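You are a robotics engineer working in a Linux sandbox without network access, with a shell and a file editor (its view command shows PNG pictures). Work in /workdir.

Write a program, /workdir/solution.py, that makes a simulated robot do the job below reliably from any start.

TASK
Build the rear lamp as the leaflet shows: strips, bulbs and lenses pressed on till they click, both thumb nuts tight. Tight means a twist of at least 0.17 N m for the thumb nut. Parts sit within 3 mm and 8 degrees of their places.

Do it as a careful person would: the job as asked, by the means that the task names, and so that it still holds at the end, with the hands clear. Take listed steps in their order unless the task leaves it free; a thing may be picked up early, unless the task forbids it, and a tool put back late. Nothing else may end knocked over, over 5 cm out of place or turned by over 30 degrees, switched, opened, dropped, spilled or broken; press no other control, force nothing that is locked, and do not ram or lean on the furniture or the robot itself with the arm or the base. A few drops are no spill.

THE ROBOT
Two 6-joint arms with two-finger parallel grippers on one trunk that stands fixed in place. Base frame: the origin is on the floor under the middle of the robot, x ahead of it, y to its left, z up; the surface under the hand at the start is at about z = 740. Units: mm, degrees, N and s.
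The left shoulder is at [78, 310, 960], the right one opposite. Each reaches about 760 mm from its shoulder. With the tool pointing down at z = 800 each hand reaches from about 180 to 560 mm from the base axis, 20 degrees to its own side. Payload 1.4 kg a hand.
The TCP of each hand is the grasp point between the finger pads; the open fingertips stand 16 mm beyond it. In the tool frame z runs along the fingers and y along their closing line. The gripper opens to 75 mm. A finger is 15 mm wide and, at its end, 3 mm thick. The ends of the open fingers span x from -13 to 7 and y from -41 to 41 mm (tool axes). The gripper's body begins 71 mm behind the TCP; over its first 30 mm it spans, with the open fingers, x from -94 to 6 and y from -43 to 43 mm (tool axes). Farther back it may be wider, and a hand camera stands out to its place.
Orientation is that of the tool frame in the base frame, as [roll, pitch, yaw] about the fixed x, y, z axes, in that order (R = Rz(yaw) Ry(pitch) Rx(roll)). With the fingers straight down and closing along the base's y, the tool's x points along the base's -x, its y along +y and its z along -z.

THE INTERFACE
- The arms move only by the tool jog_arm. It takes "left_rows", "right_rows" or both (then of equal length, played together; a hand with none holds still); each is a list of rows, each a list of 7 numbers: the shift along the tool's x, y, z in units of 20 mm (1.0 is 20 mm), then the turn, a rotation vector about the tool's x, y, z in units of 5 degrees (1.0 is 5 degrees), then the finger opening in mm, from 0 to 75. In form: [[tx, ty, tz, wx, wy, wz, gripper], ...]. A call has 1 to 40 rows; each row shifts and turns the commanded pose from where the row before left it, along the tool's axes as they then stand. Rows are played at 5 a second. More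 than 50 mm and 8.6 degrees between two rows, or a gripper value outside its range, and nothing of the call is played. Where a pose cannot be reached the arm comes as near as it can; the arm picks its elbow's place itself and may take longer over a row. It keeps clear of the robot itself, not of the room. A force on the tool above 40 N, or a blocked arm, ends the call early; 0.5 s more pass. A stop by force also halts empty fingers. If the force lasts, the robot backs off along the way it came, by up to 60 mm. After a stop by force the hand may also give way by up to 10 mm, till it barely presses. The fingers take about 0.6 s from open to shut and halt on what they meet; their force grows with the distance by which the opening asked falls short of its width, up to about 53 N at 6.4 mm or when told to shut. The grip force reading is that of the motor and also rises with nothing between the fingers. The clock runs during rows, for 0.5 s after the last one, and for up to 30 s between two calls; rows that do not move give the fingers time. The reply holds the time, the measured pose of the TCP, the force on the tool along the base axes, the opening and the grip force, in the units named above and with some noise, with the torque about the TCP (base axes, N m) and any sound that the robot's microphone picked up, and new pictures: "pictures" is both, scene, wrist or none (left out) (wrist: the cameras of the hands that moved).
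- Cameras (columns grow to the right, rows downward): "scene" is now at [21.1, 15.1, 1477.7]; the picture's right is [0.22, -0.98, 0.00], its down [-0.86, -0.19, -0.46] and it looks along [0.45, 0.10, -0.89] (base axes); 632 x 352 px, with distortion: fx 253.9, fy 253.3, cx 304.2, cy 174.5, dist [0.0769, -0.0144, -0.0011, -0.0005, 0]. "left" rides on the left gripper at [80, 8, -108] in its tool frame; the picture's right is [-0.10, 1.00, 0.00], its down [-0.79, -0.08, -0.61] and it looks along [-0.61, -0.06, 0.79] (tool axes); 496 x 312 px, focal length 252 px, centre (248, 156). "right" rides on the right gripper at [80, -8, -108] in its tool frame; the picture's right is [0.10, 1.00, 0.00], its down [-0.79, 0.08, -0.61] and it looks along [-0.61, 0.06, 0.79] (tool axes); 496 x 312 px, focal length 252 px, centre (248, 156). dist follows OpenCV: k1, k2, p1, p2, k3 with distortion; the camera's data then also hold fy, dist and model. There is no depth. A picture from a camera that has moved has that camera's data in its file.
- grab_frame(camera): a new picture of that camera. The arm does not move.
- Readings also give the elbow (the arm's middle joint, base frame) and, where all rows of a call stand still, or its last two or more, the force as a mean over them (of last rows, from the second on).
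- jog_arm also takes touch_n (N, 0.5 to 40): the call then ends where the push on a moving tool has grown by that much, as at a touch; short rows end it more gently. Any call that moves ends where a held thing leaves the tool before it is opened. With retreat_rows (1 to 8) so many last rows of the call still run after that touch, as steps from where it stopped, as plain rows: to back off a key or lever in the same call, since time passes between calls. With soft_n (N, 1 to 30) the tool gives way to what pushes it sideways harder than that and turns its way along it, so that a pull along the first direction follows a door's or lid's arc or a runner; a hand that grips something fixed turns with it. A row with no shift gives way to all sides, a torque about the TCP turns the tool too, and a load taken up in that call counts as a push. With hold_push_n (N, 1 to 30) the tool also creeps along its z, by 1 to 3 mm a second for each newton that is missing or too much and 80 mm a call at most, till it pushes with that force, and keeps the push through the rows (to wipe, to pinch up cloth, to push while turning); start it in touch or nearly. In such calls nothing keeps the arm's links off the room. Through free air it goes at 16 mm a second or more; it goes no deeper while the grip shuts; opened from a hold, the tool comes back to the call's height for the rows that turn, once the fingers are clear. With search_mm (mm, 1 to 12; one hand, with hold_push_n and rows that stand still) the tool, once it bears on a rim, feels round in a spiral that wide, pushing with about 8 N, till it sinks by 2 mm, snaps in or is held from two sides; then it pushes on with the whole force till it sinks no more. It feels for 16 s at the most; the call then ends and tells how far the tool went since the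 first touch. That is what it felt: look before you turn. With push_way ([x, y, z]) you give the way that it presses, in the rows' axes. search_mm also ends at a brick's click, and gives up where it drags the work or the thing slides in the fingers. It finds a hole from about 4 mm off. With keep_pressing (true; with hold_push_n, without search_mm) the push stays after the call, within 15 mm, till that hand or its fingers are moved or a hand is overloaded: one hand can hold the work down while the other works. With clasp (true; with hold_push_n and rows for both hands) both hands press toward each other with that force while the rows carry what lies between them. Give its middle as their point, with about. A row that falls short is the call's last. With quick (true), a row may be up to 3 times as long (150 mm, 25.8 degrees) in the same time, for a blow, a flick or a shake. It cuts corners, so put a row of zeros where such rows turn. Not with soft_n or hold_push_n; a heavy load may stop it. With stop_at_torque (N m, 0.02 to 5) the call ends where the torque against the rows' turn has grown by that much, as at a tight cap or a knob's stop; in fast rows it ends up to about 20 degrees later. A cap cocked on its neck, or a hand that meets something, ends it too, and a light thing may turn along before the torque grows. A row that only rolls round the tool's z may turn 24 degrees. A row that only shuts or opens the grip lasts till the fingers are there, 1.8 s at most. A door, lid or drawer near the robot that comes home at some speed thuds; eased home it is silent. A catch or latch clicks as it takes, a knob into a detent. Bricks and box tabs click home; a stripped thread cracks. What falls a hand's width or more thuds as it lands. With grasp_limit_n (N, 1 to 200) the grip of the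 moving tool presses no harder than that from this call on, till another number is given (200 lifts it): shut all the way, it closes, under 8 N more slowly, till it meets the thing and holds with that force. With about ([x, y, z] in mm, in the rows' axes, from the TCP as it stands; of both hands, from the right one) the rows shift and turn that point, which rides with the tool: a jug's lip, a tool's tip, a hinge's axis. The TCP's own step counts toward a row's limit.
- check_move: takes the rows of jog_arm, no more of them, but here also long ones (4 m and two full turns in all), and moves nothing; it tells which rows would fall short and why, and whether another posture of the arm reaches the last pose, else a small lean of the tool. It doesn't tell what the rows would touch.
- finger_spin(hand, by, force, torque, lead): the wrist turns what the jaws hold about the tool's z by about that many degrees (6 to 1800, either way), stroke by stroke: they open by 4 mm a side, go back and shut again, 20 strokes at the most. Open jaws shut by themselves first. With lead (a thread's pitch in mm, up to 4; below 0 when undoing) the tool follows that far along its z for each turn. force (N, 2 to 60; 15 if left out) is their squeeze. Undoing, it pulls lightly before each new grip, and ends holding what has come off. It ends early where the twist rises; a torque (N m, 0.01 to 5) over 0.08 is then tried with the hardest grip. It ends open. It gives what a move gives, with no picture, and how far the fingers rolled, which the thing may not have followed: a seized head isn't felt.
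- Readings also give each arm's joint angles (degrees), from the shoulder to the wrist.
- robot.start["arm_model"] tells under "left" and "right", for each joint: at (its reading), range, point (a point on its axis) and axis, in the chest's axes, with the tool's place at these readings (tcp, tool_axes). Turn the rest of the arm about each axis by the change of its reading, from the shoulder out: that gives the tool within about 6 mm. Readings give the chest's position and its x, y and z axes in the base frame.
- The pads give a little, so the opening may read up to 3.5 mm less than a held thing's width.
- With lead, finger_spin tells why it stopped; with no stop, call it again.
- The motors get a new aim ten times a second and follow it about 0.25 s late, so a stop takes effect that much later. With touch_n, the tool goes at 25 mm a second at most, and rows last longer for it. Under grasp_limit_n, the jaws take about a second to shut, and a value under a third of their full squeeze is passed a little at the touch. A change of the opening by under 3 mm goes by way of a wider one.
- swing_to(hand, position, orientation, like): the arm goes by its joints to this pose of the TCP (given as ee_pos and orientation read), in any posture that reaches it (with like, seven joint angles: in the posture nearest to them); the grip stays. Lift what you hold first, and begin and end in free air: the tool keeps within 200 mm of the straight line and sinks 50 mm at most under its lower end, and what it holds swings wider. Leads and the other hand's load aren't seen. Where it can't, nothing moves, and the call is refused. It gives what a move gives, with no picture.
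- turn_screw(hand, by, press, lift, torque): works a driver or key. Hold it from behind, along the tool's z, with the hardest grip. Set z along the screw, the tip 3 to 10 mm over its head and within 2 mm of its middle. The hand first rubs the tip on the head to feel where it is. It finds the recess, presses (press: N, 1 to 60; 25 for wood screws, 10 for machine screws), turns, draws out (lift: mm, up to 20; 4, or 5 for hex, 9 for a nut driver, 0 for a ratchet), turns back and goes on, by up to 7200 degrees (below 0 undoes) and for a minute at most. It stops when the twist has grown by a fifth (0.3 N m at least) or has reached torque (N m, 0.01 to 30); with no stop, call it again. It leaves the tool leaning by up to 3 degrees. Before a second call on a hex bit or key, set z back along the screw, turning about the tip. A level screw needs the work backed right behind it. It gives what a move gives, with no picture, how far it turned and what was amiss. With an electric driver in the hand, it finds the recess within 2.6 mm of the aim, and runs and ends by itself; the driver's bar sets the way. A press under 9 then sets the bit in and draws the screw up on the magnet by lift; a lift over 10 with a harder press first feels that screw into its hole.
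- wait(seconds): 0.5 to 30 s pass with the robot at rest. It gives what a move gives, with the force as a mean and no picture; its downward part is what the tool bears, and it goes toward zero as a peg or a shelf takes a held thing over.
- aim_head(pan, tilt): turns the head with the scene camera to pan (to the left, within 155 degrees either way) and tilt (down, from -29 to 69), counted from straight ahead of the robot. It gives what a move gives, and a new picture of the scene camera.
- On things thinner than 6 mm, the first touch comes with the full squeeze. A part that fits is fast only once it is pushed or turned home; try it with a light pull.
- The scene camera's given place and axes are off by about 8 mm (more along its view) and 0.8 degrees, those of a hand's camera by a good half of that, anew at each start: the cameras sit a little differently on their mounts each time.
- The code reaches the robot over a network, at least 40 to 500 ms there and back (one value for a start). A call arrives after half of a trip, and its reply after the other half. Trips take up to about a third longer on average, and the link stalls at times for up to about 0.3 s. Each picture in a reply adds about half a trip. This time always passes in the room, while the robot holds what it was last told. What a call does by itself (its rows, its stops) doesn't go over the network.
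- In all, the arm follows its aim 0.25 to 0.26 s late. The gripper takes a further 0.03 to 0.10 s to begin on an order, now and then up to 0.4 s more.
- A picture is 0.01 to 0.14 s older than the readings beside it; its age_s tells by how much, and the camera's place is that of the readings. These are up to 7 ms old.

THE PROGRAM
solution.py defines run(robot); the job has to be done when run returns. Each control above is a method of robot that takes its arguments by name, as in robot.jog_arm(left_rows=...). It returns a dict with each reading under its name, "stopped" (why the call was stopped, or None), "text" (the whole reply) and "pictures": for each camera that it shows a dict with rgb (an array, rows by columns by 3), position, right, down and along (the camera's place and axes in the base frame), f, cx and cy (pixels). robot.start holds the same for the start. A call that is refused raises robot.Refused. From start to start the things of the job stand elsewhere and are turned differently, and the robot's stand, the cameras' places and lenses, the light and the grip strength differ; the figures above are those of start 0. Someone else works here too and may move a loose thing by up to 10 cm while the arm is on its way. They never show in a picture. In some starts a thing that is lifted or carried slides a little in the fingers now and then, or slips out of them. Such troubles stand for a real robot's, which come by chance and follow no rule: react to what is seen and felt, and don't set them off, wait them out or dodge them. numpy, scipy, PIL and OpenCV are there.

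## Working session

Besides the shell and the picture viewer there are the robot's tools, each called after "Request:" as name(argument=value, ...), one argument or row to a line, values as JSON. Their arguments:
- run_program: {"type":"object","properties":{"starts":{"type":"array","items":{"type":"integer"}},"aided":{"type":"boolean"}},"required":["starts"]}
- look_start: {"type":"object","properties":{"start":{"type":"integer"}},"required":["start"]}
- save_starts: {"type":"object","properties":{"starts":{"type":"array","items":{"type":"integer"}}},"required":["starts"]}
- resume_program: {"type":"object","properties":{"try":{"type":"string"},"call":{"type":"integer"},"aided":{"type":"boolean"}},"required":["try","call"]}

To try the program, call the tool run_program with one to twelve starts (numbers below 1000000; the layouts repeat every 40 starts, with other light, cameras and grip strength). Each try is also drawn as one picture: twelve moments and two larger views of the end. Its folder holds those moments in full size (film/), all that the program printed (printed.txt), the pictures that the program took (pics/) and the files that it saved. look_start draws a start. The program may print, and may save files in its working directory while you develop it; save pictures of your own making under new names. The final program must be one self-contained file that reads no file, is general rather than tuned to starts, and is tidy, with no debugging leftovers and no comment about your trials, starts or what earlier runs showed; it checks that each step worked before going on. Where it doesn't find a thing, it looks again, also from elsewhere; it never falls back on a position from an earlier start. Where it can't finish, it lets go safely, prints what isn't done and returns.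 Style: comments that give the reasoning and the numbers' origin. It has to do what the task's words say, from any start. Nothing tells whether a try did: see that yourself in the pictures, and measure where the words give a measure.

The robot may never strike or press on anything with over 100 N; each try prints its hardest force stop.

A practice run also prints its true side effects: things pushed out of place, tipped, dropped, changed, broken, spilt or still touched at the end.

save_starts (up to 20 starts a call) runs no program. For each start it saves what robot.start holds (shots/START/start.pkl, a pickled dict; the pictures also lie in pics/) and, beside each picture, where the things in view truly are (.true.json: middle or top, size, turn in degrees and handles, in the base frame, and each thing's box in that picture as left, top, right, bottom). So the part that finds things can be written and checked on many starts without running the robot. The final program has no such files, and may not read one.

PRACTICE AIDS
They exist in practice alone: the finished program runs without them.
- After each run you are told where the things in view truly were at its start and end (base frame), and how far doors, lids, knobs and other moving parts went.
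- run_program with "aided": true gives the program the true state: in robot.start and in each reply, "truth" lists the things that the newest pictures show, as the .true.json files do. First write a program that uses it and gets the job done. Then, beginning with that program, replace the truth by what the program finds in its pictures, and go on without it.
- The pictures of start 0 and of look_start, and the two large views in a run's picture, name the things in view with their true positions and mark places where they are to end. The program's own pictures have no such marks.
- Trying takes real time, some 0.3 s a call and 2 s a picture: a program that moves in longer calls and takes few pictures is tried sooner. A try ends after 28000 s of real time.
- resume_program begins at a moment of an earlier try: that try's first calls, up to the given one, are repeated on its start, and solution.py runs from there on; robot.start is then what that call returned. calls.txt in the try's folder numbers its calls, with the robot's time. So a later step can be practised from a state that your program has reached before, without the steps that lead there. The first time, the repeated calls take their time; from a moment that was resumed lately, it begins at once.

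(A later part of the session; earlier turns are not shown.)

```bash
cd /workdir && ls && wc -l src/* exp/* dev/* && cat src/00_head* src/10_geometry* src/20_shapes*
```

```text
dev
exp
lay.py
lay2.py
pics
runs
shots
solution.py
src
start0
v
v.png
        7 src/00_head.py
      136 src/10_geometry.py
       90 src/20_shapes.py
      230 src/25_parts.py
      184 src/30_vision.py
      135 src/40_filter.py
       86 src/50_world.py
       92 src/55_room.py
      146 src/60_arm.py
      133 src/65_planning.py
      152 src/70_handling.py
       50 exp/base.py
       11 exp/e1.py
       17 exp/e2.py
       31 exp/e3.py
       26 exp/e4.py
       12 exp/e5.py
        7 exp/e6.py
       62 dev/arm0.py
   660812 dev/ba.pkl
       34 dev/ba.py
   660814 dev/ba2.pkl
       34 dev/ba2.py
       33 dev/base0.py
        6 dev/build.py
       27 dev/bundle.py
       31 dev/cal1.py
      818 dev/cal6.pkl
       24 dev/common.py
       25 dev/cu.py
       32 dev/cu2.py
       12 dev/devhead.py
       49 dev/devtail.py
       32 dev/fing.py
        3 dev/fing0.pkl
        8 dev/fing1.pkl
       59 dev/fing2.py
      111 dev/geo0.py
       11 dev/hM.pkl
       18 dev/hM2.pkl
       14 dev/kin0.py
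        9 dev/ld.py
       15 dev/logwrap.py
       16 dev/mont.py
      210 dev/obs6.pkl
       25 dev/off.py
       15 dev/ortho.py
       16 dev/reach.py
       34 dev/replay.py
       12 dev/sol.py
       14 dev/t1.py
       24 dev/t10.py
       20 dev/t11.py
       20 dev/t12.py
        8 dev/t13.py
       22 dev/t14.py
       40 dev/t15.py
        8 dev/t16.py
       23 dev/t17.py
       28 dev/t18.py
       24 dev/t18h.py
       20 dev/t19.py
       15 dev/t2.py
        9 dev/t20.py
       20 dev/t21.py
       31 dev/t22.py
       39 dev/t23.py
        8 dev/t24.py
       14 dev/t25.py
       17 dev/t26.py
       10 dev/t27.py
       36 dev/t28.py
       11 dev/t29.py
       22 dev/t3.py
       17 dev/t30.py
       14 dev/t31.py
       11 dev/t32.py
       25 dev/t33.py
       26 dev/t4.py
       16 dev/t5.py
       13 dev/t6.py
       13 dev/t7.py
       15 dev/t8.py
       15 dev/t9.py
  1325614 total
"""Builds the rear lamp: strips, reflector cups, bulbs, lenses, bezel, thumb nuts.

Lengths are in mm, angles in degrees, forces in N; a pose is a 4 x 4 matrix.
"""
import cv2
import numpy as np


# ---------------------------------------------------------------- geometry

UP = np.array([0., 0., 1.])
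DOWN = np.diag([-1., 1., -1.])      # tool axes with the fingers straight down
norm = np.linalg.norm


def rot(vector):
    return cv2.Rodrigues(np.radians(np.asarray(vector, float)))[0]


def pose(point=(0, 0, 0), turn=(0, 0, 0)):
    T = np.eye(4)
    T[:3, :3] = turn if np.ndim(turn) == 2 else rot(turn)
    T[:3, 3] = point
    return T


def inv(T):
    return pose(-T[:3, 3] @ T[:3, :3], T[:3, :3].T)


def put(T, points):
    return np.asarray(points, float) @ T[:3, :3].T + T[:3, 3]


def step(x):
    return pose(x[:3], x[3:6])


def gap(A, B):
    """The step (shift, rotation vector) that leads from pose A to pose B, in A's axes."""
    D = inv(A) @ B
    w = np.array([D[2, 1] - D[1, 2], D[0, 2] - D[2, 0], D[1, 0] - D[0, 1]]) / 2
    angle = np.degrees(np.arctan2(norm(w), (np.trace(D) - 2) / 2))
    return np.concatenate([D[:3, 3], w * angle / max(norm(w), 1e-12)])


def spin(yaw):
    return pose(turn=(0, 0, yaw))


def shifted(T, by):
    return pose(by) @ T


def raised(T, by):
    return shifted(T, (0, 0, by))


def heading(vector):
    return np.degrees(np.arctan2(vector[1], vector[0]))


def along(yaw):
    return np.array([np.cos(np.radians(yaw)), np.sin(np.radians(yaw)), 0.])


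def wrap(angle, period=360):
    return (angle + period / 2) % period - period / 2


def lean(T):
    """Angle between a pose's z axis and the vertical."""
    return np.degrees(np.arccos(np.clip(T[2, 2], -1, 1)))


def apart(A, B):
    return norm(A[:2, 3] - B[:2, 3])


def tool_pose(point, yaw=0, tilt=0):
    """Fingers down, closing line level; tilt swings the fingertips forward, towards yaw."""
    return pose(point, rot((0, 0, yaw)) @ rot((0, -tilt, 0)) @ DOWN)


def slopes(function, size, h=0.01):
    """Jacobian of a function of a vector, at zero."""
    f0 = function(np.zeros(size))
    return np.stack([(function(h * e) - f0) / h for e in np.eye(size)], -1)


# ---------------------------------------------------------------- kinematics
# Axes, link lengths and ranges are those of robot.start["arm_model"]. sign is +1 for the
# left arm and -1 for the right. The joints: turret, shoulder, elbow, wrist pitch, yaw, roll.

JOINT_LOW = np.array([-148., -88., 2., -88., 2., -118.])
JOINT_HIGH = np.array([173., 118., 175., 88., 178., 118.])
UPPER_ARM, FOREARM, FOREARM_BEND = 264., np.hypot(245, 60), np.degrees(np.arctan2(60, 245))
WRIST_LINK = 74.
WRIST_IN_TOOL = np.array([-44., 0., -166.3])


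def shoulder(sign):
    return np.array([60., 300. * sign, 960.])


def chain(sign, q):
    """Poses of shoulder, elbow, wrist pitch joint, wrist centre and tool."""
    frames = [pose(shoulder(sign), (0, 0, -sign * q[0])) @ pose((20, 0, 0), (0, q[1], 0))]
    for link in (pose((0, 0, UPPER_ARM), (0, q[2] - 90, 0)),
                 pose((245, 0, 60), (0, q[3] - 90, 0)),
                 pose((0, 0, -WRIST_LINK), rot((sign * (q[4] - 90), 0, 0)) @ rot((0, 0, sign * q[5]))),
                 pose(WRIST_IN_TOOL, DOWN)):
        frames.append(frames[-1] @ link)
    return frames


def forward(sign, q):
    return chain(sign, q)[-1]


def joints(sign, T):
    """Joint angles for a tool pose; beyond reach the elbow comes out past its range."""
    wrist = put(T, WRIST_IN_TOOL) - shoulder(sign)
    turret = heading(wrist)
    Q = rot((0, 0, -turret)) @ T[:3, :3] @ DOWN
    pitch = np.arctan2(Q[0, 2], Q[2, 2])
    r = norm(wrist[:2]) + WRIST_LINK * np.sin(pitch) - 20
    z = wrist[2] + WRIST_LINK * np.cos(pitch)
    d = np.hypot(r, z)
    at_shoulder, at_elbow = np.degrees(np.arccos(np.clip(
        [(UPPER_ARM ** 2 + d * d - FOREARM ** 2) / (2 * UPPER_ARM * d),
         (UPPER_ARM ** 2 + FOREARM ** 2 - d * d) / (2 * UPPER_ARM * FOREARM)], -1, 1)))
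    upper = 90 - heading((r, z)) - at_shoulder
    elbow = 180 + FOREARM_BEND - at_elbow
    return np.array([-sign * turret, upper, elbow, wrap(np.degrees(pitch) - upper - elbow + 180),
                     90 - sign * np.degrees(np.arcsin(np.clip(Q[1, 2], -1, 1))),
                     sign * heading((Q[1, 1], Q[1, 0]))])


def joint_room(q):
    """Degrees left to the nearest joint limit; the elbow also has to stay bent by 20."""
    return min((q - JOINT_LOW).min(), (JOINT_HIGH - q).min(), q[2] - FOREARM_BEND - 17)


# ---------------------------------------------------------------- shapes
# All sizes were measured in pictures of the hand cameras. A part's origin is the middle
# of its underside.

# Which way the colour changes from outside an edge to inside it (red, green, blue).
ANY, REDDER = (0, 0, 0), (.77, -.45, -.45)
LIGHTER, DARKER = (.58, .58, .58), (-.58, -.58, -.58)


def circle(r, z, count=16, at=(0, 0), start=0., stop=360.):
    a = np.radians(start + (np.arange(count) + .5) * (stop - start) / count)
    return np.c_[at[0] + r * np.cos(a), at[1] + r * np.sin(a), np.full(count, float(z))]


def grid(xs, ys, zs):
    return np.array(np.meshgrid(xs, ys, zs), float).reshape(3, -1).T


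def solid(bottom, top, half=(0, 0), radius=0., at=(0, 0), bore=-1e3):
    """An upright block with rounded corners: a box, a cylinder or, with a bore, a ring."""
    return [*at, (bottom + top) / 2, *half, (top - bottom) / 2, radius, bore]


class Shape:
    """What a camera sees of a thing.

    An edge is a row of: point, the normals of the two faces that meet there, the change
    of colour across it, whether it also shows while both faces are in view (then the
    second one counts as inside), and how far it can be trusted.
    """

    def __init__(self):
        self.edges = np.zeros((0, 14))
        self.lumps = []     # convex point sets; they hide what lies behind them
        self.drums = []     # (radius, bottom, top) about the z axis: hide the thing's own edges
        self.probes = []    # (points, {tint: weight}): colours expected in and around it
        self.solids = []    # what the arms must keep clear of, see solid()

    def add(self, points, first, second, change, crease=False, trust=1.):
        columns = [np.broadcast_to(c, (len(points), 3)) for c in (points, first, second, change)]
        flags = np.broadcast_to((crease, trust), (len(points), 2))
        self.edges = np.vstack([self.edges, np.c_[(*columns, flags)]])

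    def turned(self, profile, change, at=(0, 0), count=32, creases=(), sides=()):
        """A body of revolution; the profile's (radius, z) run with the material on the left."""
        profile = np.array(profile, float)
        d = np.diff(profile, axis=0)
        normals = np.c_[d[:, 1], -d[:, 0]] / norm(d, axis=1)[:, None]
        for i in range(1, len(profile) - 1):
            first, second = (circle(*n, count) for n in normals[i - 1:i + 1])
            self.add(circle(*profile[i], count, at), first, second, change, i in creases)
        for i in sides:     # a round wall shows its outline on one of many lines
            facets = circle(*normals[i], 72)
            lines = max(2, round(norm(d[i]) / 4))
            for share in (np.arange(lines) + .5) / lines:
                self.add(circle(*(profile[i] + share * d[i]), 72, at, 2.5, 362.5),
                         facets, np.roll(facets, -1, 0), change)

    def boxed(self, half, profile, change, at=(0, 0), spacing=4., trim=2.):
        """A rectangular body; the profile's (offset from the rectangle, z) run upwards."""
        profile = np.array(profile, float)
        d = np.diff(profile, axis=0)
        normals = np.c_[d[:, 1], -d[:, 0]] / norm(d, axis=1)[:, None]
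        for side in range(4):
            out, run = along(90 * side), along(90 * side + 90)
            length = half[1 - side % 2] - trim
            row = np.linspace(-length, length, int(2 * length / spacing) + 2)[:, None] * run
            for i in range(1, len(profile) - 1):
                middle = out * (half[side % 2] + profile[i, 0]) + (*at, profile[i, 1])
                first, second = (out * n[0] + UP * n[1] for n in normals[i - 1:i + 1])
                self.add(middle + row, first, second, change)

    def keep(self, test):
        self.edges = self.edges[test(*self.edges[:, :3].T)]

    def visible(self, eye):
        """The edges that make an outline as seen from this point."""
        edges = self.edges
        ray = eye - edges[:, :3]
        first, second = (ray * edges[:, 3:6]).sum(1), (ray * edges[:, 6:9]).sum(1)
        edges = edges[(first * second < 0) | ((edges[:, 12] > 0) & (first > 0) & (second > 0))]
        for radius, bottom, top in self.drums:
            point, ray = edges[:, :3], eye - edges[:, :3]
            enter, leave = (np.maximum(z - point[:, 2], 0) / ray[:, 2] for z in (bottom, top))
            nearest = -(point[:, :2] * ray[:, :2]).sum(1) / (ray[:, :2] ** 2).sum(1)
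            passes = point[:, :2] + np.clip(nearest, enter, leave)[:, None] * ray[:, :2]
            edges = edges[(norm(passes, axis=1) > radius - .3) | (point[:, 2] > top - .1)]
        return edges
```

```bash
cd /workdir && cat src/25_parts* src/30_vision*
```

```text
TABLE = 740.            # given with the task; the filter absorbs what it is off by
TABLE_HALF = np.array([650., 350.])
# The leaflet leans back from its foot line, its x axis; it is read from the side of -y.
LEAFLET_HALF = np.array([210., 148.5])
LEAFLET_FACE = pose(turn=(60, 0, 0)) @ pose((0, LEAFLET_HALF[1], 0))
DECK = 24.              # top of the housing above the table
SOCKETS = [(u, 18) for u in (-111, -37, 37, 111)]     # in the housing's frame, TURN to FOG
FRAMES = [(u, -41) for u in (-100, 100)]
STUDS = [(u, 18) for u in (-175, 175)]
RACK = [(u, 0) for u in (-65.5, -21.8, 21.8, 65.5)]     # the bulb rack's slots, 6 mm above the table
LIGHTS = ["orange", "red", "white", "red"]              # the leaflet's colours, TURN to FOG


def surround(r, bottom, top, margin):
    """Points just outside the outline of an upright cylinder whose x axis faces the camera."""
    return np.vstack([circle(r + margin, top, 8, start=80, stop=280),
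                      circle(r + margin, bottom, 8, start=-100, stop=100)])


def drum(r, bottom, top, at=(0, 0)):
    return np.vstack([circle(r, bottom, 16, at), circle(r, top, 16, at)])


def rim(half, z, count=10):
    """Points along a rectangle."""
    return np.vstack([grid(np.linspace(-half[0], half[0], count), (-half[1], half[1]), [z]),
                      grid((-half[0], half[0]), np.linspace(-half[1], half[1], count // 2), [z])])


def bulb_shape(colour):
    shape = Shape()
    shape.turned([(0, 16.9), (8.7, 16.9), (8.7, 30.8), (5.9, 34), (0, 34)],
                 ANY if colour == "white" else REDDER, count=24, sides=[1, 2])
    shape.lumps = [drum(9, 2, 34)]
    shape.solids = [solid(0, 34, radius=9)]
    shape.probes = [(np.vstack([circle(5.5, z, 6) for z in (20, 26, 31)]), {colour: 1}),
                    (surround(9, 12, 33, 4), {colour: -1})]
    return shape


def bladed_shape(colour):
    """A bulb with its grey collar and flat blade, which show well against the dark housing only."""
    shape = bulb_shape(colour)
    shape.turned([(0, 9.6), (9, 9.6), (9, 16), (9, 17)], ANY, sides=[1])
    shape.boxed((7.9, 2.35), [(-1, 0), (0, 0), (0, 9)], LIGHTER, spacing=1.5, trim=.8)
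    for x, y in grid((-1, 1), (-1, 1), [0])[:, :2]:
        shape.add(grid([7.9 * x], [2.35 * y], np.arange(1, 9, 1.5)), (x, 0, 0), (0, y, 0), LIGHTER)
    shape.drums = [(9, 9.6, 10.6)]
    return shape


def lens_shape(colour):
    shape = Shape()
    shape.turned([(0, 0), (28.7, 0), (28.7, 3.2), (26, 3.2), (26, 36.6), (21.7, 40), (0, 40)],
                 ANY if colour == "white" else REDDER, count=48, sides=[3])
    shape.drums = [(25.8, 0, 36.6)]
    shape.lumps = [np.vstack([circle(29, 0), circle(27, 39)])]
    shape.solids = [solid(0, 40, radius=26), solid(0, 3.2, radius=28.7)]
    shape.probes = [(np.vstack([circle(21, 38, 12), circle(10, 38, 4), circle(22, 8, 8)]), {colour: 1}),
                    (surround(27, 0, 39, 6), {colour: -1})]
    return shape


def cup_shape():
    shape = Shape()
    shape.turned([(0, 0), (21.7, 0), (21.5, 15), (0, 15)], ANY, count=40)
    shape.edges[:40, 13] = .3       # its side mirrors the table
    shape.add(circle(12.4, 4.3, 32), -circle(1, 0, 32), circle(-.3, .95, 32), ANY, True)
    shape.lumps = [drum(21.5, 0, 15)]
    shape.solids = [solid(0, 15, radius=21.5, bore=19), solid(0, 9, radius=21.5, bore=13)]
    shape.probes = [(np.vstack([circle(19.5, 14, 14), circle(16, 8, 10, start=70, stop=290)]),
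                     {"table": -.6, "white": .4}),
                    (surround(21.5, -3, 15, 6), {"table": .6, "white": -.4})]
    return shape


def nut_shape():
    shape = Shape()
    shape.turned([(0, 4.9), (11.2, 4.9), (11.2, 15), (0, 15)], DARKER, count=24, sides=[1])
    shape.add(circle(2.8, 15, 12), -circle(1, 0, 12), UP, LIGHTER, True)
    shape.lumps = [drum(11.5, 0, 15)]
    shape.solids = [solid(0, 15, radius=11.5)]
    shape.probes = [(np.vstack([circle(8, 14, 8), circle(8, 8, 8)]), {"dark": 1}),
                    (surround(11.5, 4, 15, 4), {"dark": -1})]
    return shape


def strip_shape():
    shape = Shape()
    shape.boxed((45, 12), [(0, .8), (0, 13.2), (-1, 13.2)], ANY)
    shape.edges[:, 12] = 1      # its sides mirror what is around, so the top stands out from them
    shape.boxed((45, 12), [(-1, .8), (0, .8), (0, 13.2)], REDDER)
    for x, y in grid((-1, 1), (-1, 1), [0])[:, :2]:
        shape.add(grid([45 * x], [12 * y], (4, 7, 10)), (x, 0, 0), (0, y, 0), REDDER)
    shape.lumps = [grid((-45, 45), (-12, 12), (0, 13))]
    shape.solids = [solid(0, 14, (45, 12))]
    shape.probes = [(rim((41, 8), 7), {"red": 1}), (rim((55, 22), 7), {"red": -1})]
    return shape


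def bezel_shape():
    shape = Shape()
    rings = [(u, 0) for u, _ in SOCKETS]
    for at in rings:
        shape.turned([(0, 0), (32, 0), (32, 8.6), (0, 8.6)], ANY, at, 40)
    shape.keep(lambda x, y, z: abs(y) > 17)
    for radius, count, at in [(27.2, 40, at) for at in rings] + [(3.55, 10, (u, 0)) for u, _ in STUDS]:
        shape.add(circle(radius, 8.6, count, at), -circle(1, 0, count), UP, ANY, True)
    for side in (-1, 1):    # the webs
        row = grid([-170, -162, -154, -146, -76, -72, -2, 2, 72, 76, 146, 154, 162, 170], [14 * side], [0])
        shape.add(row, -UP, (0, side, 0), ANY)
        shape.add(row + 8.6 * UP, (0, side, 0), UP, ANY)
    webs = [((u, 0), (10, 14)) for u in (-74, 0, 74)] + [((u, 0), (25, 14)) for u in (-163, 163)]
    shape.lumps = [grid((u - a, u + a), (-b, b), (0, 9)) for (u, _), (a, b) in webs] + [
        np.vstack([circle(r, z, 3, at, start, start + 65) for r in (27, 32) for z in (0, 9)])
        for at in rings for start in range(0, 360, 45)]
    shape.solids = [solid(0, 9, radius=32, at=at, bore=27) for at in rings] + [
        solid(0, 9, half, at=at) for at, half in webs]
    full = [circle(29.6, 7, 8, at) for at in rings] + [grid((-165, -150, -74, 0, 74, 150, 165), (-7, 7), [7])]
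    clear = [circle(14, 4, 4, at) for at in rings] + [
        grid((-165, -74, 0, 74, 165), (-30, 30), [4]), grid((-200, 200), (-5, 5), [4])]
    shape.probes = [(np.vstack(full), {"grey": 1}), (np.vstack(clear), {"grey": -1})]
    return shape


def housing_shape():
    shape = Shape()
    shape.boxed((194.4, 61), [(-9, DECK - 22), (0, DECK - 22), (0, DECK - 2.3), (-2.3, DECK), (-9, DECK)],
                DARKER, spacing=7, trim=8)
    shape.edges[:, 13] = .1     # the rounded, glossy sides give a poor outline
    for u, v in SOCKETS:
        shape.turned([(0, DECK), (11.8, DECK), (11.8, DECK + 9.6), (0, DECK + 9.6)], LIGHTER, (u, v))
        shape.edges[-64:-32, 13] = .3
        for side in (-1, 1):    # the slot
            shape.add(grid(u + np.linspace(-6, 6, 6), [v + 2.7 * side], [DECK + 8.5]),
                      (0, -side, 0), UP, LIGHTER, True)
    top = DECK + 4.5
    for at in FRAMES:           # only their top edges are sharp
        shape.boxed((48.7, 15.75), [(0, DECK), (0, top), (-1, top)], LIGHTER, at)
        shape.boxed((46.1, 13.15), [(1, top), (0, top), (0, DECK)], LIGHTER, at)
    shape.lumps = [grid((-195, 195), (-62, 62), (0, DECK))]
    shape.solids = [solid(0, DECK, (195, 62))] + [solid(0, DECK + 10, radius=12, at=at) for at in SOCKETS] + [
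        solid(0, top, (49, 16), at=at) for at in FRAMES] + [solid(0, 49, radius=3, at=at) for at in STUDS]
    shape.probes = [(rim((186, 54), DECK - 3, 20), {"dark": .8}),
                    (rim((212, 80), DECK / 2, 20), {"dark": -.8}),
                    (np.vstack([circle(7, DECK + 8, 4, at) for at in SOCKETS]), {"white": .2})]
    return shape


def rack_shape():
    shape = Shape()
    shape.boxed((89.5, 19.5), [(-1, 0), (0, 0), (0, 5.3), (-1, 5.3)], ANY, spacing=6)
    for u, _ in RACK:
        shape.turned([(0, 5.3), (11.2, 5.3), (11.2, 15), (0, 15)], ANY, (u, 0), 16)
        for side in (-1, 1):
            shape.add(grid(u + np.linspace(-6, 6, 4), [2.8 * side], [14.5]), (0, -side, 0), UP, LIGHTER, True)
    shape.lumps = [grid((-90, 90), (-20, 20), (0, 6))] + [drum(12, 6, 15, at) for at in RACK]
    shape.solids = [solid(0, 6, (90, 20))] + [solid(0, 16, radius=12, at=at) for at in RACK]
    shape.probes = [(rim((84, 14), 5, 14), {"white": 1}), (rim((101, 31), 2, 14), {"white": -1})]
    return shape


def table_shape():
    shape = Shape()
    shape.boxed(TABLE_HALF, [(-9, -25), (0, -25), (0, 0), (-9, 0)], ANY, spacing=25)
    shape.keep(lambda x, y, z: z > -1)
    # Walls stand a little beyond the table's back and sides.
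    shape.solids = [solid(-50, 0, TABLE_HALF), solid(0, 999, (999, 100), at=(0, TABLE_HALF[1] + 140))] + [
        solid(0, 999, (100, 999), at=(side * (TABLE_HALF[0] + 150), 0)) for side in (-1, 1)]
    shape.probes = [(rim(TABLE_HALF - 22, 0, 24), {"table": 1}), (rim(TABLE_HALF + 22, 0, 24), {"table": -1})]
    return shape


def leaflet_shape():
    shape = Shape()
    shape.boxed(LEAFLET_HALF, [(-9, -1), (0, -1), (0, 0), (-9, 0)], LIGHTER, spacing=10)
    shape.edges = shape.edges[shape.edges[:, 2] == 0]
    shape.edges[:, 12] = 1
    shape.edges[:, :3] = put(LEAFLET_FACE, shape.edges[:, :3])
    for columns in (slice(3, 6), slice(6, 9)):
        shape.edges[:, columns] = shape.edges[:, columns] @ LEAFLET_FACE[:3, :3].T
    shape.lumps = [put(LEAFLET_FACE, rim(LEAFLET_HALF + 8, 0))]
    shape.solids = [solid(0, z + 20, (215, 80 - z * .289), at=(0, 75 + z * .289)) for z in range(0, 260, 20)]
    inside, outside = (put(LEAFLET_FACE, rim(LEAFLET_HALF + d, 0, 16)) for d in (-12, 14))
    shape.probes = [(inside, {"white": 1}), (outside[outside[:, 2] < 150], {"white": -1})]
    return shape


SHAPES = {("table", None): table_shape(), ("leaflet", None): leaflet_shape(),
          ("cup", None): cup_shape(), ("nut", None): nut_shape(), ("strip", None): strip_shape(),
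          ("bezel", None): bezel_shape(), ("housing", None): housing_shape(), ("rack", None): rack_shape(),
          **{(kind, colour): make(colour) for colour in LIGHTS
             for kind, make in (("bulb", bulb_shape), ("bladed", bladed_shape), ("lens", lens_shape))}}
ROUND = ("bulb", "lens", "cup", "nut")

# A finger's outline as the hand camera sees it, in the tool's frame: x, thickness, z.
FINGER = np.array([(6.7, 24.9, -53.3), (6.7, 7.4, -11.9), (6.5, 2.6, 16), (5.9, .1, 15.8),
                   (-4.4, .1, 15.9), (-17.3, .1, 1.5), (-47, 2.1, -31)])


def finger_shape(opening, eye):
    shape = Shape()
    for side in (-1, 1):
        corners = (FINGER + (0, opening / 2, 0)) * (1, side, 1)
        for a, b in zip(corners, corners[1:]):
            count = int(np.clip(norm(b - a) / 3, 2, 12))
            out = side * np.cross(b - a, eye - a)
            sight = np.cross(out, b - a)
            out, sight = out / norm(out), sight / norm(sight)
            shape.add(a + (np.arange(count)[:, None] + .5) / count * (b - a), out + sight, out - sight, DARKER)
        base = grid((-60, 7), (side * opening / 2, side * (opening / 2 + 26)), [-72])
        shape.lumps += [corners[1:], np.vstack([corners[[0, 1, 5, 6]], base])]
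    shape.lumps.append(grid((-94, 8), (-78, 78), (-63, -80)))
    return shape


# The plate that the arms stand on hangs over the table's front edge.
PLATE = grid((-150, 148), (-405, 405), (880, 894))


def arm_lumps(sign, q):
    """Convex bodies around an arm's links, for what it hides."""
    frames = chain(sign, q)
    knots = [shoulder(sign) - 50 * UP] + [f[:3, 3] for f in frames[:4]] + [put(frames[4], (-44, 0, -80))]
    ball = np.vstack([np.eye(3), -np.eye(3), grid((-1, 1), (-1, 1), (-1, 1)) / 1.73]) * 62
    return [np.vstack([a + ball, b + ball]) for a, b in zip(knots, knots[1:])] + [
        put(frames[4], grid((-94, 10), (-65, 65), (-100, 16))),
        put(frames[4], grid((-20, 108), (-25, 25), (-140, -95)))]


# ---------------------------------------------------------------- pictures

def ramp(x, low, high):
    return np.clip((x - low) / (high - low), 0, 1)


def blur(image, sigma):
    return cv2.GaussianBlur(image, (0, 0), sigma)


class View:
    """One picture. free marks the pixels that show something else than the gripper."""

    def __init__(self, picture):
        self.rgb = picture["rgb"].astype(np.float32)
        self.focal = np.array([picture["f"], picture.get("fy", picture["f"])])
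        self.centre = np.array([picture["cx"], picture["cy"]]) - .5
        self.distortion = picture.get("dist")
        axes = np.linalg.svd(np.c_[picture["right"], picture["down"], picture["along"]])
        self.given = pose(picture["position"], axes[0] @ axes[2])
        self.free = np.ones(self.rgb.shape[:2], np.uint8)
        smooth = blur(self.rgb, .8)
        self.slope = [cv2.Scharr(smooth, cv2.CV_32F, *d) / 32 for d in ((1, 0), (0, 1))]
        self.tints = {}

    def pixels(self, points):
        u = points[..., :2] / np.maximum(points[..., 2:], 1.)
        if self.distortion is not None:
            k1, k2, p1, p2, k3 = self.distortion
            x, y = u[..., 0], u[..., 1]
            r = np.minimum(x * x + y * y, 3)
            u = np.stack([x * k + 2 * p1 * x * y + p2 * (r + 2 * x * x),
                          y * k + p1 * (r + 2 * y * y) + 2 * p2 * x * y], -1)
        return u * self.focal + self.centre

    @staticmethod
    def sample(image, pixels):
        """The image's values at an array of pixels; zero outside of it."""
        flat = np.clip(pixels.reshape(-1, 2), -9, 9999).astype(np.float32)
        padded = np.resize(flat, (len(flat) // 1024 + 1, 1024, 2))
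        values = cv2.remap(image, padded, None, cv2.INTER_LINEAR)
        return values.reshape(-1, *image.shape[2:])[:len(flat)].reshape(pixels.shape[:-1] + image.shape[2:])

    def paint(self, mask, lumps, value, grow):
        """Draws convex point sets, given in the camera's frame."""
        for lump in lumps:
            if lump[:, 2].min() > 10:
                hull = cv2.convexHull(np.round(self.pixels(lump)).astype(np.int32))
                cv2.fillConvexPoly(mask, hull, value)
                cv2.polylines(mask, [hull], True, value, 2 * grow + 1)

    def find_tints(self, bare, tone):
        """Rates each pixel for each colour class, against the bare table around it.

        bare marks where the table may show; tone is the table's (red, blue) over green, as
        logarithms. Ratios of colours don't change in shadows, and the local table colour
        takes out the camera's colour cast. Returns the tone as found in this picture.
        """
        log = np.log(blur(self.rgb, .8) + 6)
        look = np.dstack([log[..., 0] - log[..., 1], log[..., 2] - log[..., 1], log.mean(2)])
        for reach in (.1, .06, .04):
            table = bare & (norm(look[..., :2] - tone, axis=2) < reach) & (look[..., 2] > 3.9)
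            if table.sum() > 1500:
                tone = np.median(look[table][:, :2], 0)
        level = np.median(look[table][:, 2]) if table.sum() > 1500 else 4.8
        sums = np.dstack([look * table[..., None], table]).astype(np.float32)
        sums = cv2.resize(blur(cv2.resize(sums, None, fx=.25, fy=.25, interpolation=cv2.INTER_AREA), 4),
                          table.shape[::-1]) + 1e-3 * np.array([*tone, level, 1], np.float32)
        red, blue, light = np.moveaxis(look - sums[..., :3] / sums[..., 3:], 2, 0)
        coloured = ramp(red, .2, .45)
        yellow = ramp(-blue / np.maximum(red, .1), .35, .65)
        grey = ramp(blue - .3 * red, .025, .085) * (1 - coloured)
        dark = ramp(-light, .45, .8)
        odd = np.maximum(ramp(np.hypot(red, blue), .03, .09), ramp(abs(light), .12, .35))
        self.tints = {"red": coloured * (1 - yellow), "orange": coloured * yellow,
                      "dark": grey * dark, "white": grey * (1 - dark), "grey": grey, "table": 1 - odd}
        return tone

    def outline(self, shape, M, free):
        """A shape's edges in view at pose M in the camera's frame: edges, pixels, outward normals."""
        edges = shape.visible(inv(M)[:3, 3])
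        points = put(M, edges[:, :3])
        at = self.pixels(points)
        first, second = edges[:, 3:6], edges[:, 6:9]
        tangent = np.cross(first, second)
        facing = ((inv(M)[:3, 3] - edges[:, :3]) * second).sum(1)[:, None] > 0
        outward = np.where(facing, np.cross(second, tangent), np.cross(tangent, first))
        run, out = (self.pixels(points + .1 * d @ M[:3, :3].T) - at for d in (tangent, outward))
        normals = run[:, ::-1] * (1, -1) / (norm(run, axis=1)[:, None] + 1e-12)
        normals *= np.sign((normals * out).sum(1))[:, None]
        seen = (self.sample(free, at) > 0) & (points[:, 2] > 30)
        return edges[seen], at[seen], normals[seen]

    def contrast(self, pixels, normals, change):
        """The strength of an edge of the expected way and colour at these pixels (edge, trial, 2)."""
        gx, gy = (self.sample(s, pixels) for s in self.slope)
        nx, ny = normals[:, 0, None, None], normals[:, 1, None, None]
        across, askew = gx * nx + gy * ny, gx * ny - gy * nx
        known = change.any(1)[:, None]
        strength = np.where(known, -(across * change[:, None]).sum(2), norm(across, axis=2))
        return strength - .5 * np.where(known, abs((askew * change[:, None]).sum(2)), norm(askew, axis=2))

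    def nearest_edges(self, at, normals, change, reach, least):
        """Looks along each normal for an edge of the picture: its distance, and whether there is one."""
        steps = np.arange(-reach, reach + .01, .5)
        strength = self.contrast(at[:, None] + steps[:, None] * normals[:, None], normals, change)
        before, middle, after = strength[:, :-2], strength[:, 1:-1], strength[:, 2:]
        peak = (middle > before) & (middle >= after) & (middle > least * 1.73)
        best = (peak * np.sqrt(abs(middle)) * np.exp(-.5 * (steps[1:-1] / reach) ** 2)).argmax(1)
        pick = np.arange(len(at)), best
        fine = .25 * (before - after)[pick] / np.minimum((before - 2 * middle + after)[pick], -1e-6)
        return steps[1:-1][best] + fine, peak[pick]

    def sweep(self, shape, M, prior, free):
        """Slides a shape's outline over all places that the prior allows.

        Returns the step to the best one, and by how many pixels the outline may still be off.
        """
        edges, at, normals = (a[::len(a) // 120 + 1] for a in self.outline(shape, M, free))
        if len(edges) < 8:
            return np.zeros(6), 0
        J = slopes(lambda d: self.pixels(put(M @ step(d), edges[:, :3])), 6)
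        G = J.mean(0)
        C = G @ prior @ G.T + .3 * np.eye(2)
        gain = prior @ G.T @ np.linalg.inv(C)
        variances, axes = np.linalg.eigh(C)
        trials = grid(*(np.linspace(-4, 4, 1 + 2 * int(min(4 * v ** .5, 22))) for v in variances), [0])[:, :2]
        trials = trials[norm(trials, axis=1) <= 4]
        steps = (trials * variances ** .5) @ axes.T @ gain.T
        strength = self.contrast(at[:, None] + np.einsum("npk,tk->ntp", J, steps), normals, edges[:, 9:12])
        score = np.average(np.sqrt(np.clip(strength, 0, 16)), 0, edges[:, 13]) - .012 * (trials ** 2).sum(1)
        rest = np.einsum("npk,kl,npl->n", J, prior - gain @ G @ prior, J)
        return steps[score.argmax()], np.sqrt(rest.mean() + max(variances[1] / 200, .3))

    def fit(self, shape, M, prior, free, reaches=(3, 2, 2), worth=20, least=1.2, start=np.zeros(6)):
        """Moves a shape from pose M till its outline lies on the picture's edges.

        prior is the covariance of that step. Neighbouring edge points err alike, so all
        together count for no more than worth points of 0.3 px each, and a seventh unknown
        lets the whole outline swell or shrink, as blur and sharpening make it do.
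        Returns the step, its covariance, the share of the outline found, and its length.
        """
        x = np.r_[start, 0.]
        stiffness = np.diag(np.full(7, 1 / .25 ** 2))
        stiffness[:6, :6] = np.linalg.inv(prior)
        for reach in reaches:
            now = M @ step(x)
            edges, at, normals = self.outline(shape, now, free)
            if len(edges) < 8:
                return np.zeros(6), prior, 0., 0
            distance, found = self.nearest_edges(at, normals, edges[:, 9:12], reach, least)
            J = slopes(lambda d: (self.pixels(put(now @ step(d), edges[:, :3])) * normals).sum(1), 6)
            J = np.c_[J, np.ones(len(J))]
            wanted = distance + J[:, :6] @ x[:6]
            trust = edges[:, 13] * min(1, worth / len(J)) / .3 ** 2
            for _ in range(4):
                miss = wanted - J @ x
                weight = found * trust / (1 + (3.5 * miss / reach) ** 2) ** 2
                H = stiffness + J.T @ (J * weight[:, None])
                x = np.linalg.solve(H, J.T @ (weight * wanted))
        share = np.average(found & (abs(wanted - J @ x) < .8), weights=np.sqrt(trust))
        return x[:6], np.linalg.inv(H)[:6, :6], share, len(J)

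    def match(self, shape, camera, places, yaws, free):
        """How well the colours fit a shape standing at each of many places (1 at best).

        Without yaws the shape is round, and its x axis is turned towards the camera.
        """
        if yaws is None:
            yaws = heading((camera[:3, 3] - places).T)
        c, s = np.cos(np.radians(yaws))[:, None], np.sin(np.radians(yaws))[:, None]
        score, shown = 0., 1.
        for points, weights in shape.probes:
            x, y, z = points.T
            world = np.stack([c * x - s * y, s * x + c * y, z + 0 * c], -1) + places[:, None]
            at = self.pixels(put(inv(camera), world))
            seen = self.sample(free, at) > 0
            value = self.sample(sum(w * self.tints[t] for t, w in weights.items()), at)
            score = score + (value * seen).sum(1) / np.maximum(seen.sum(1), .4 * len(points))
            shown = np.minimum(shown, seen.mean(1))
        return score * (shown > .15)
```

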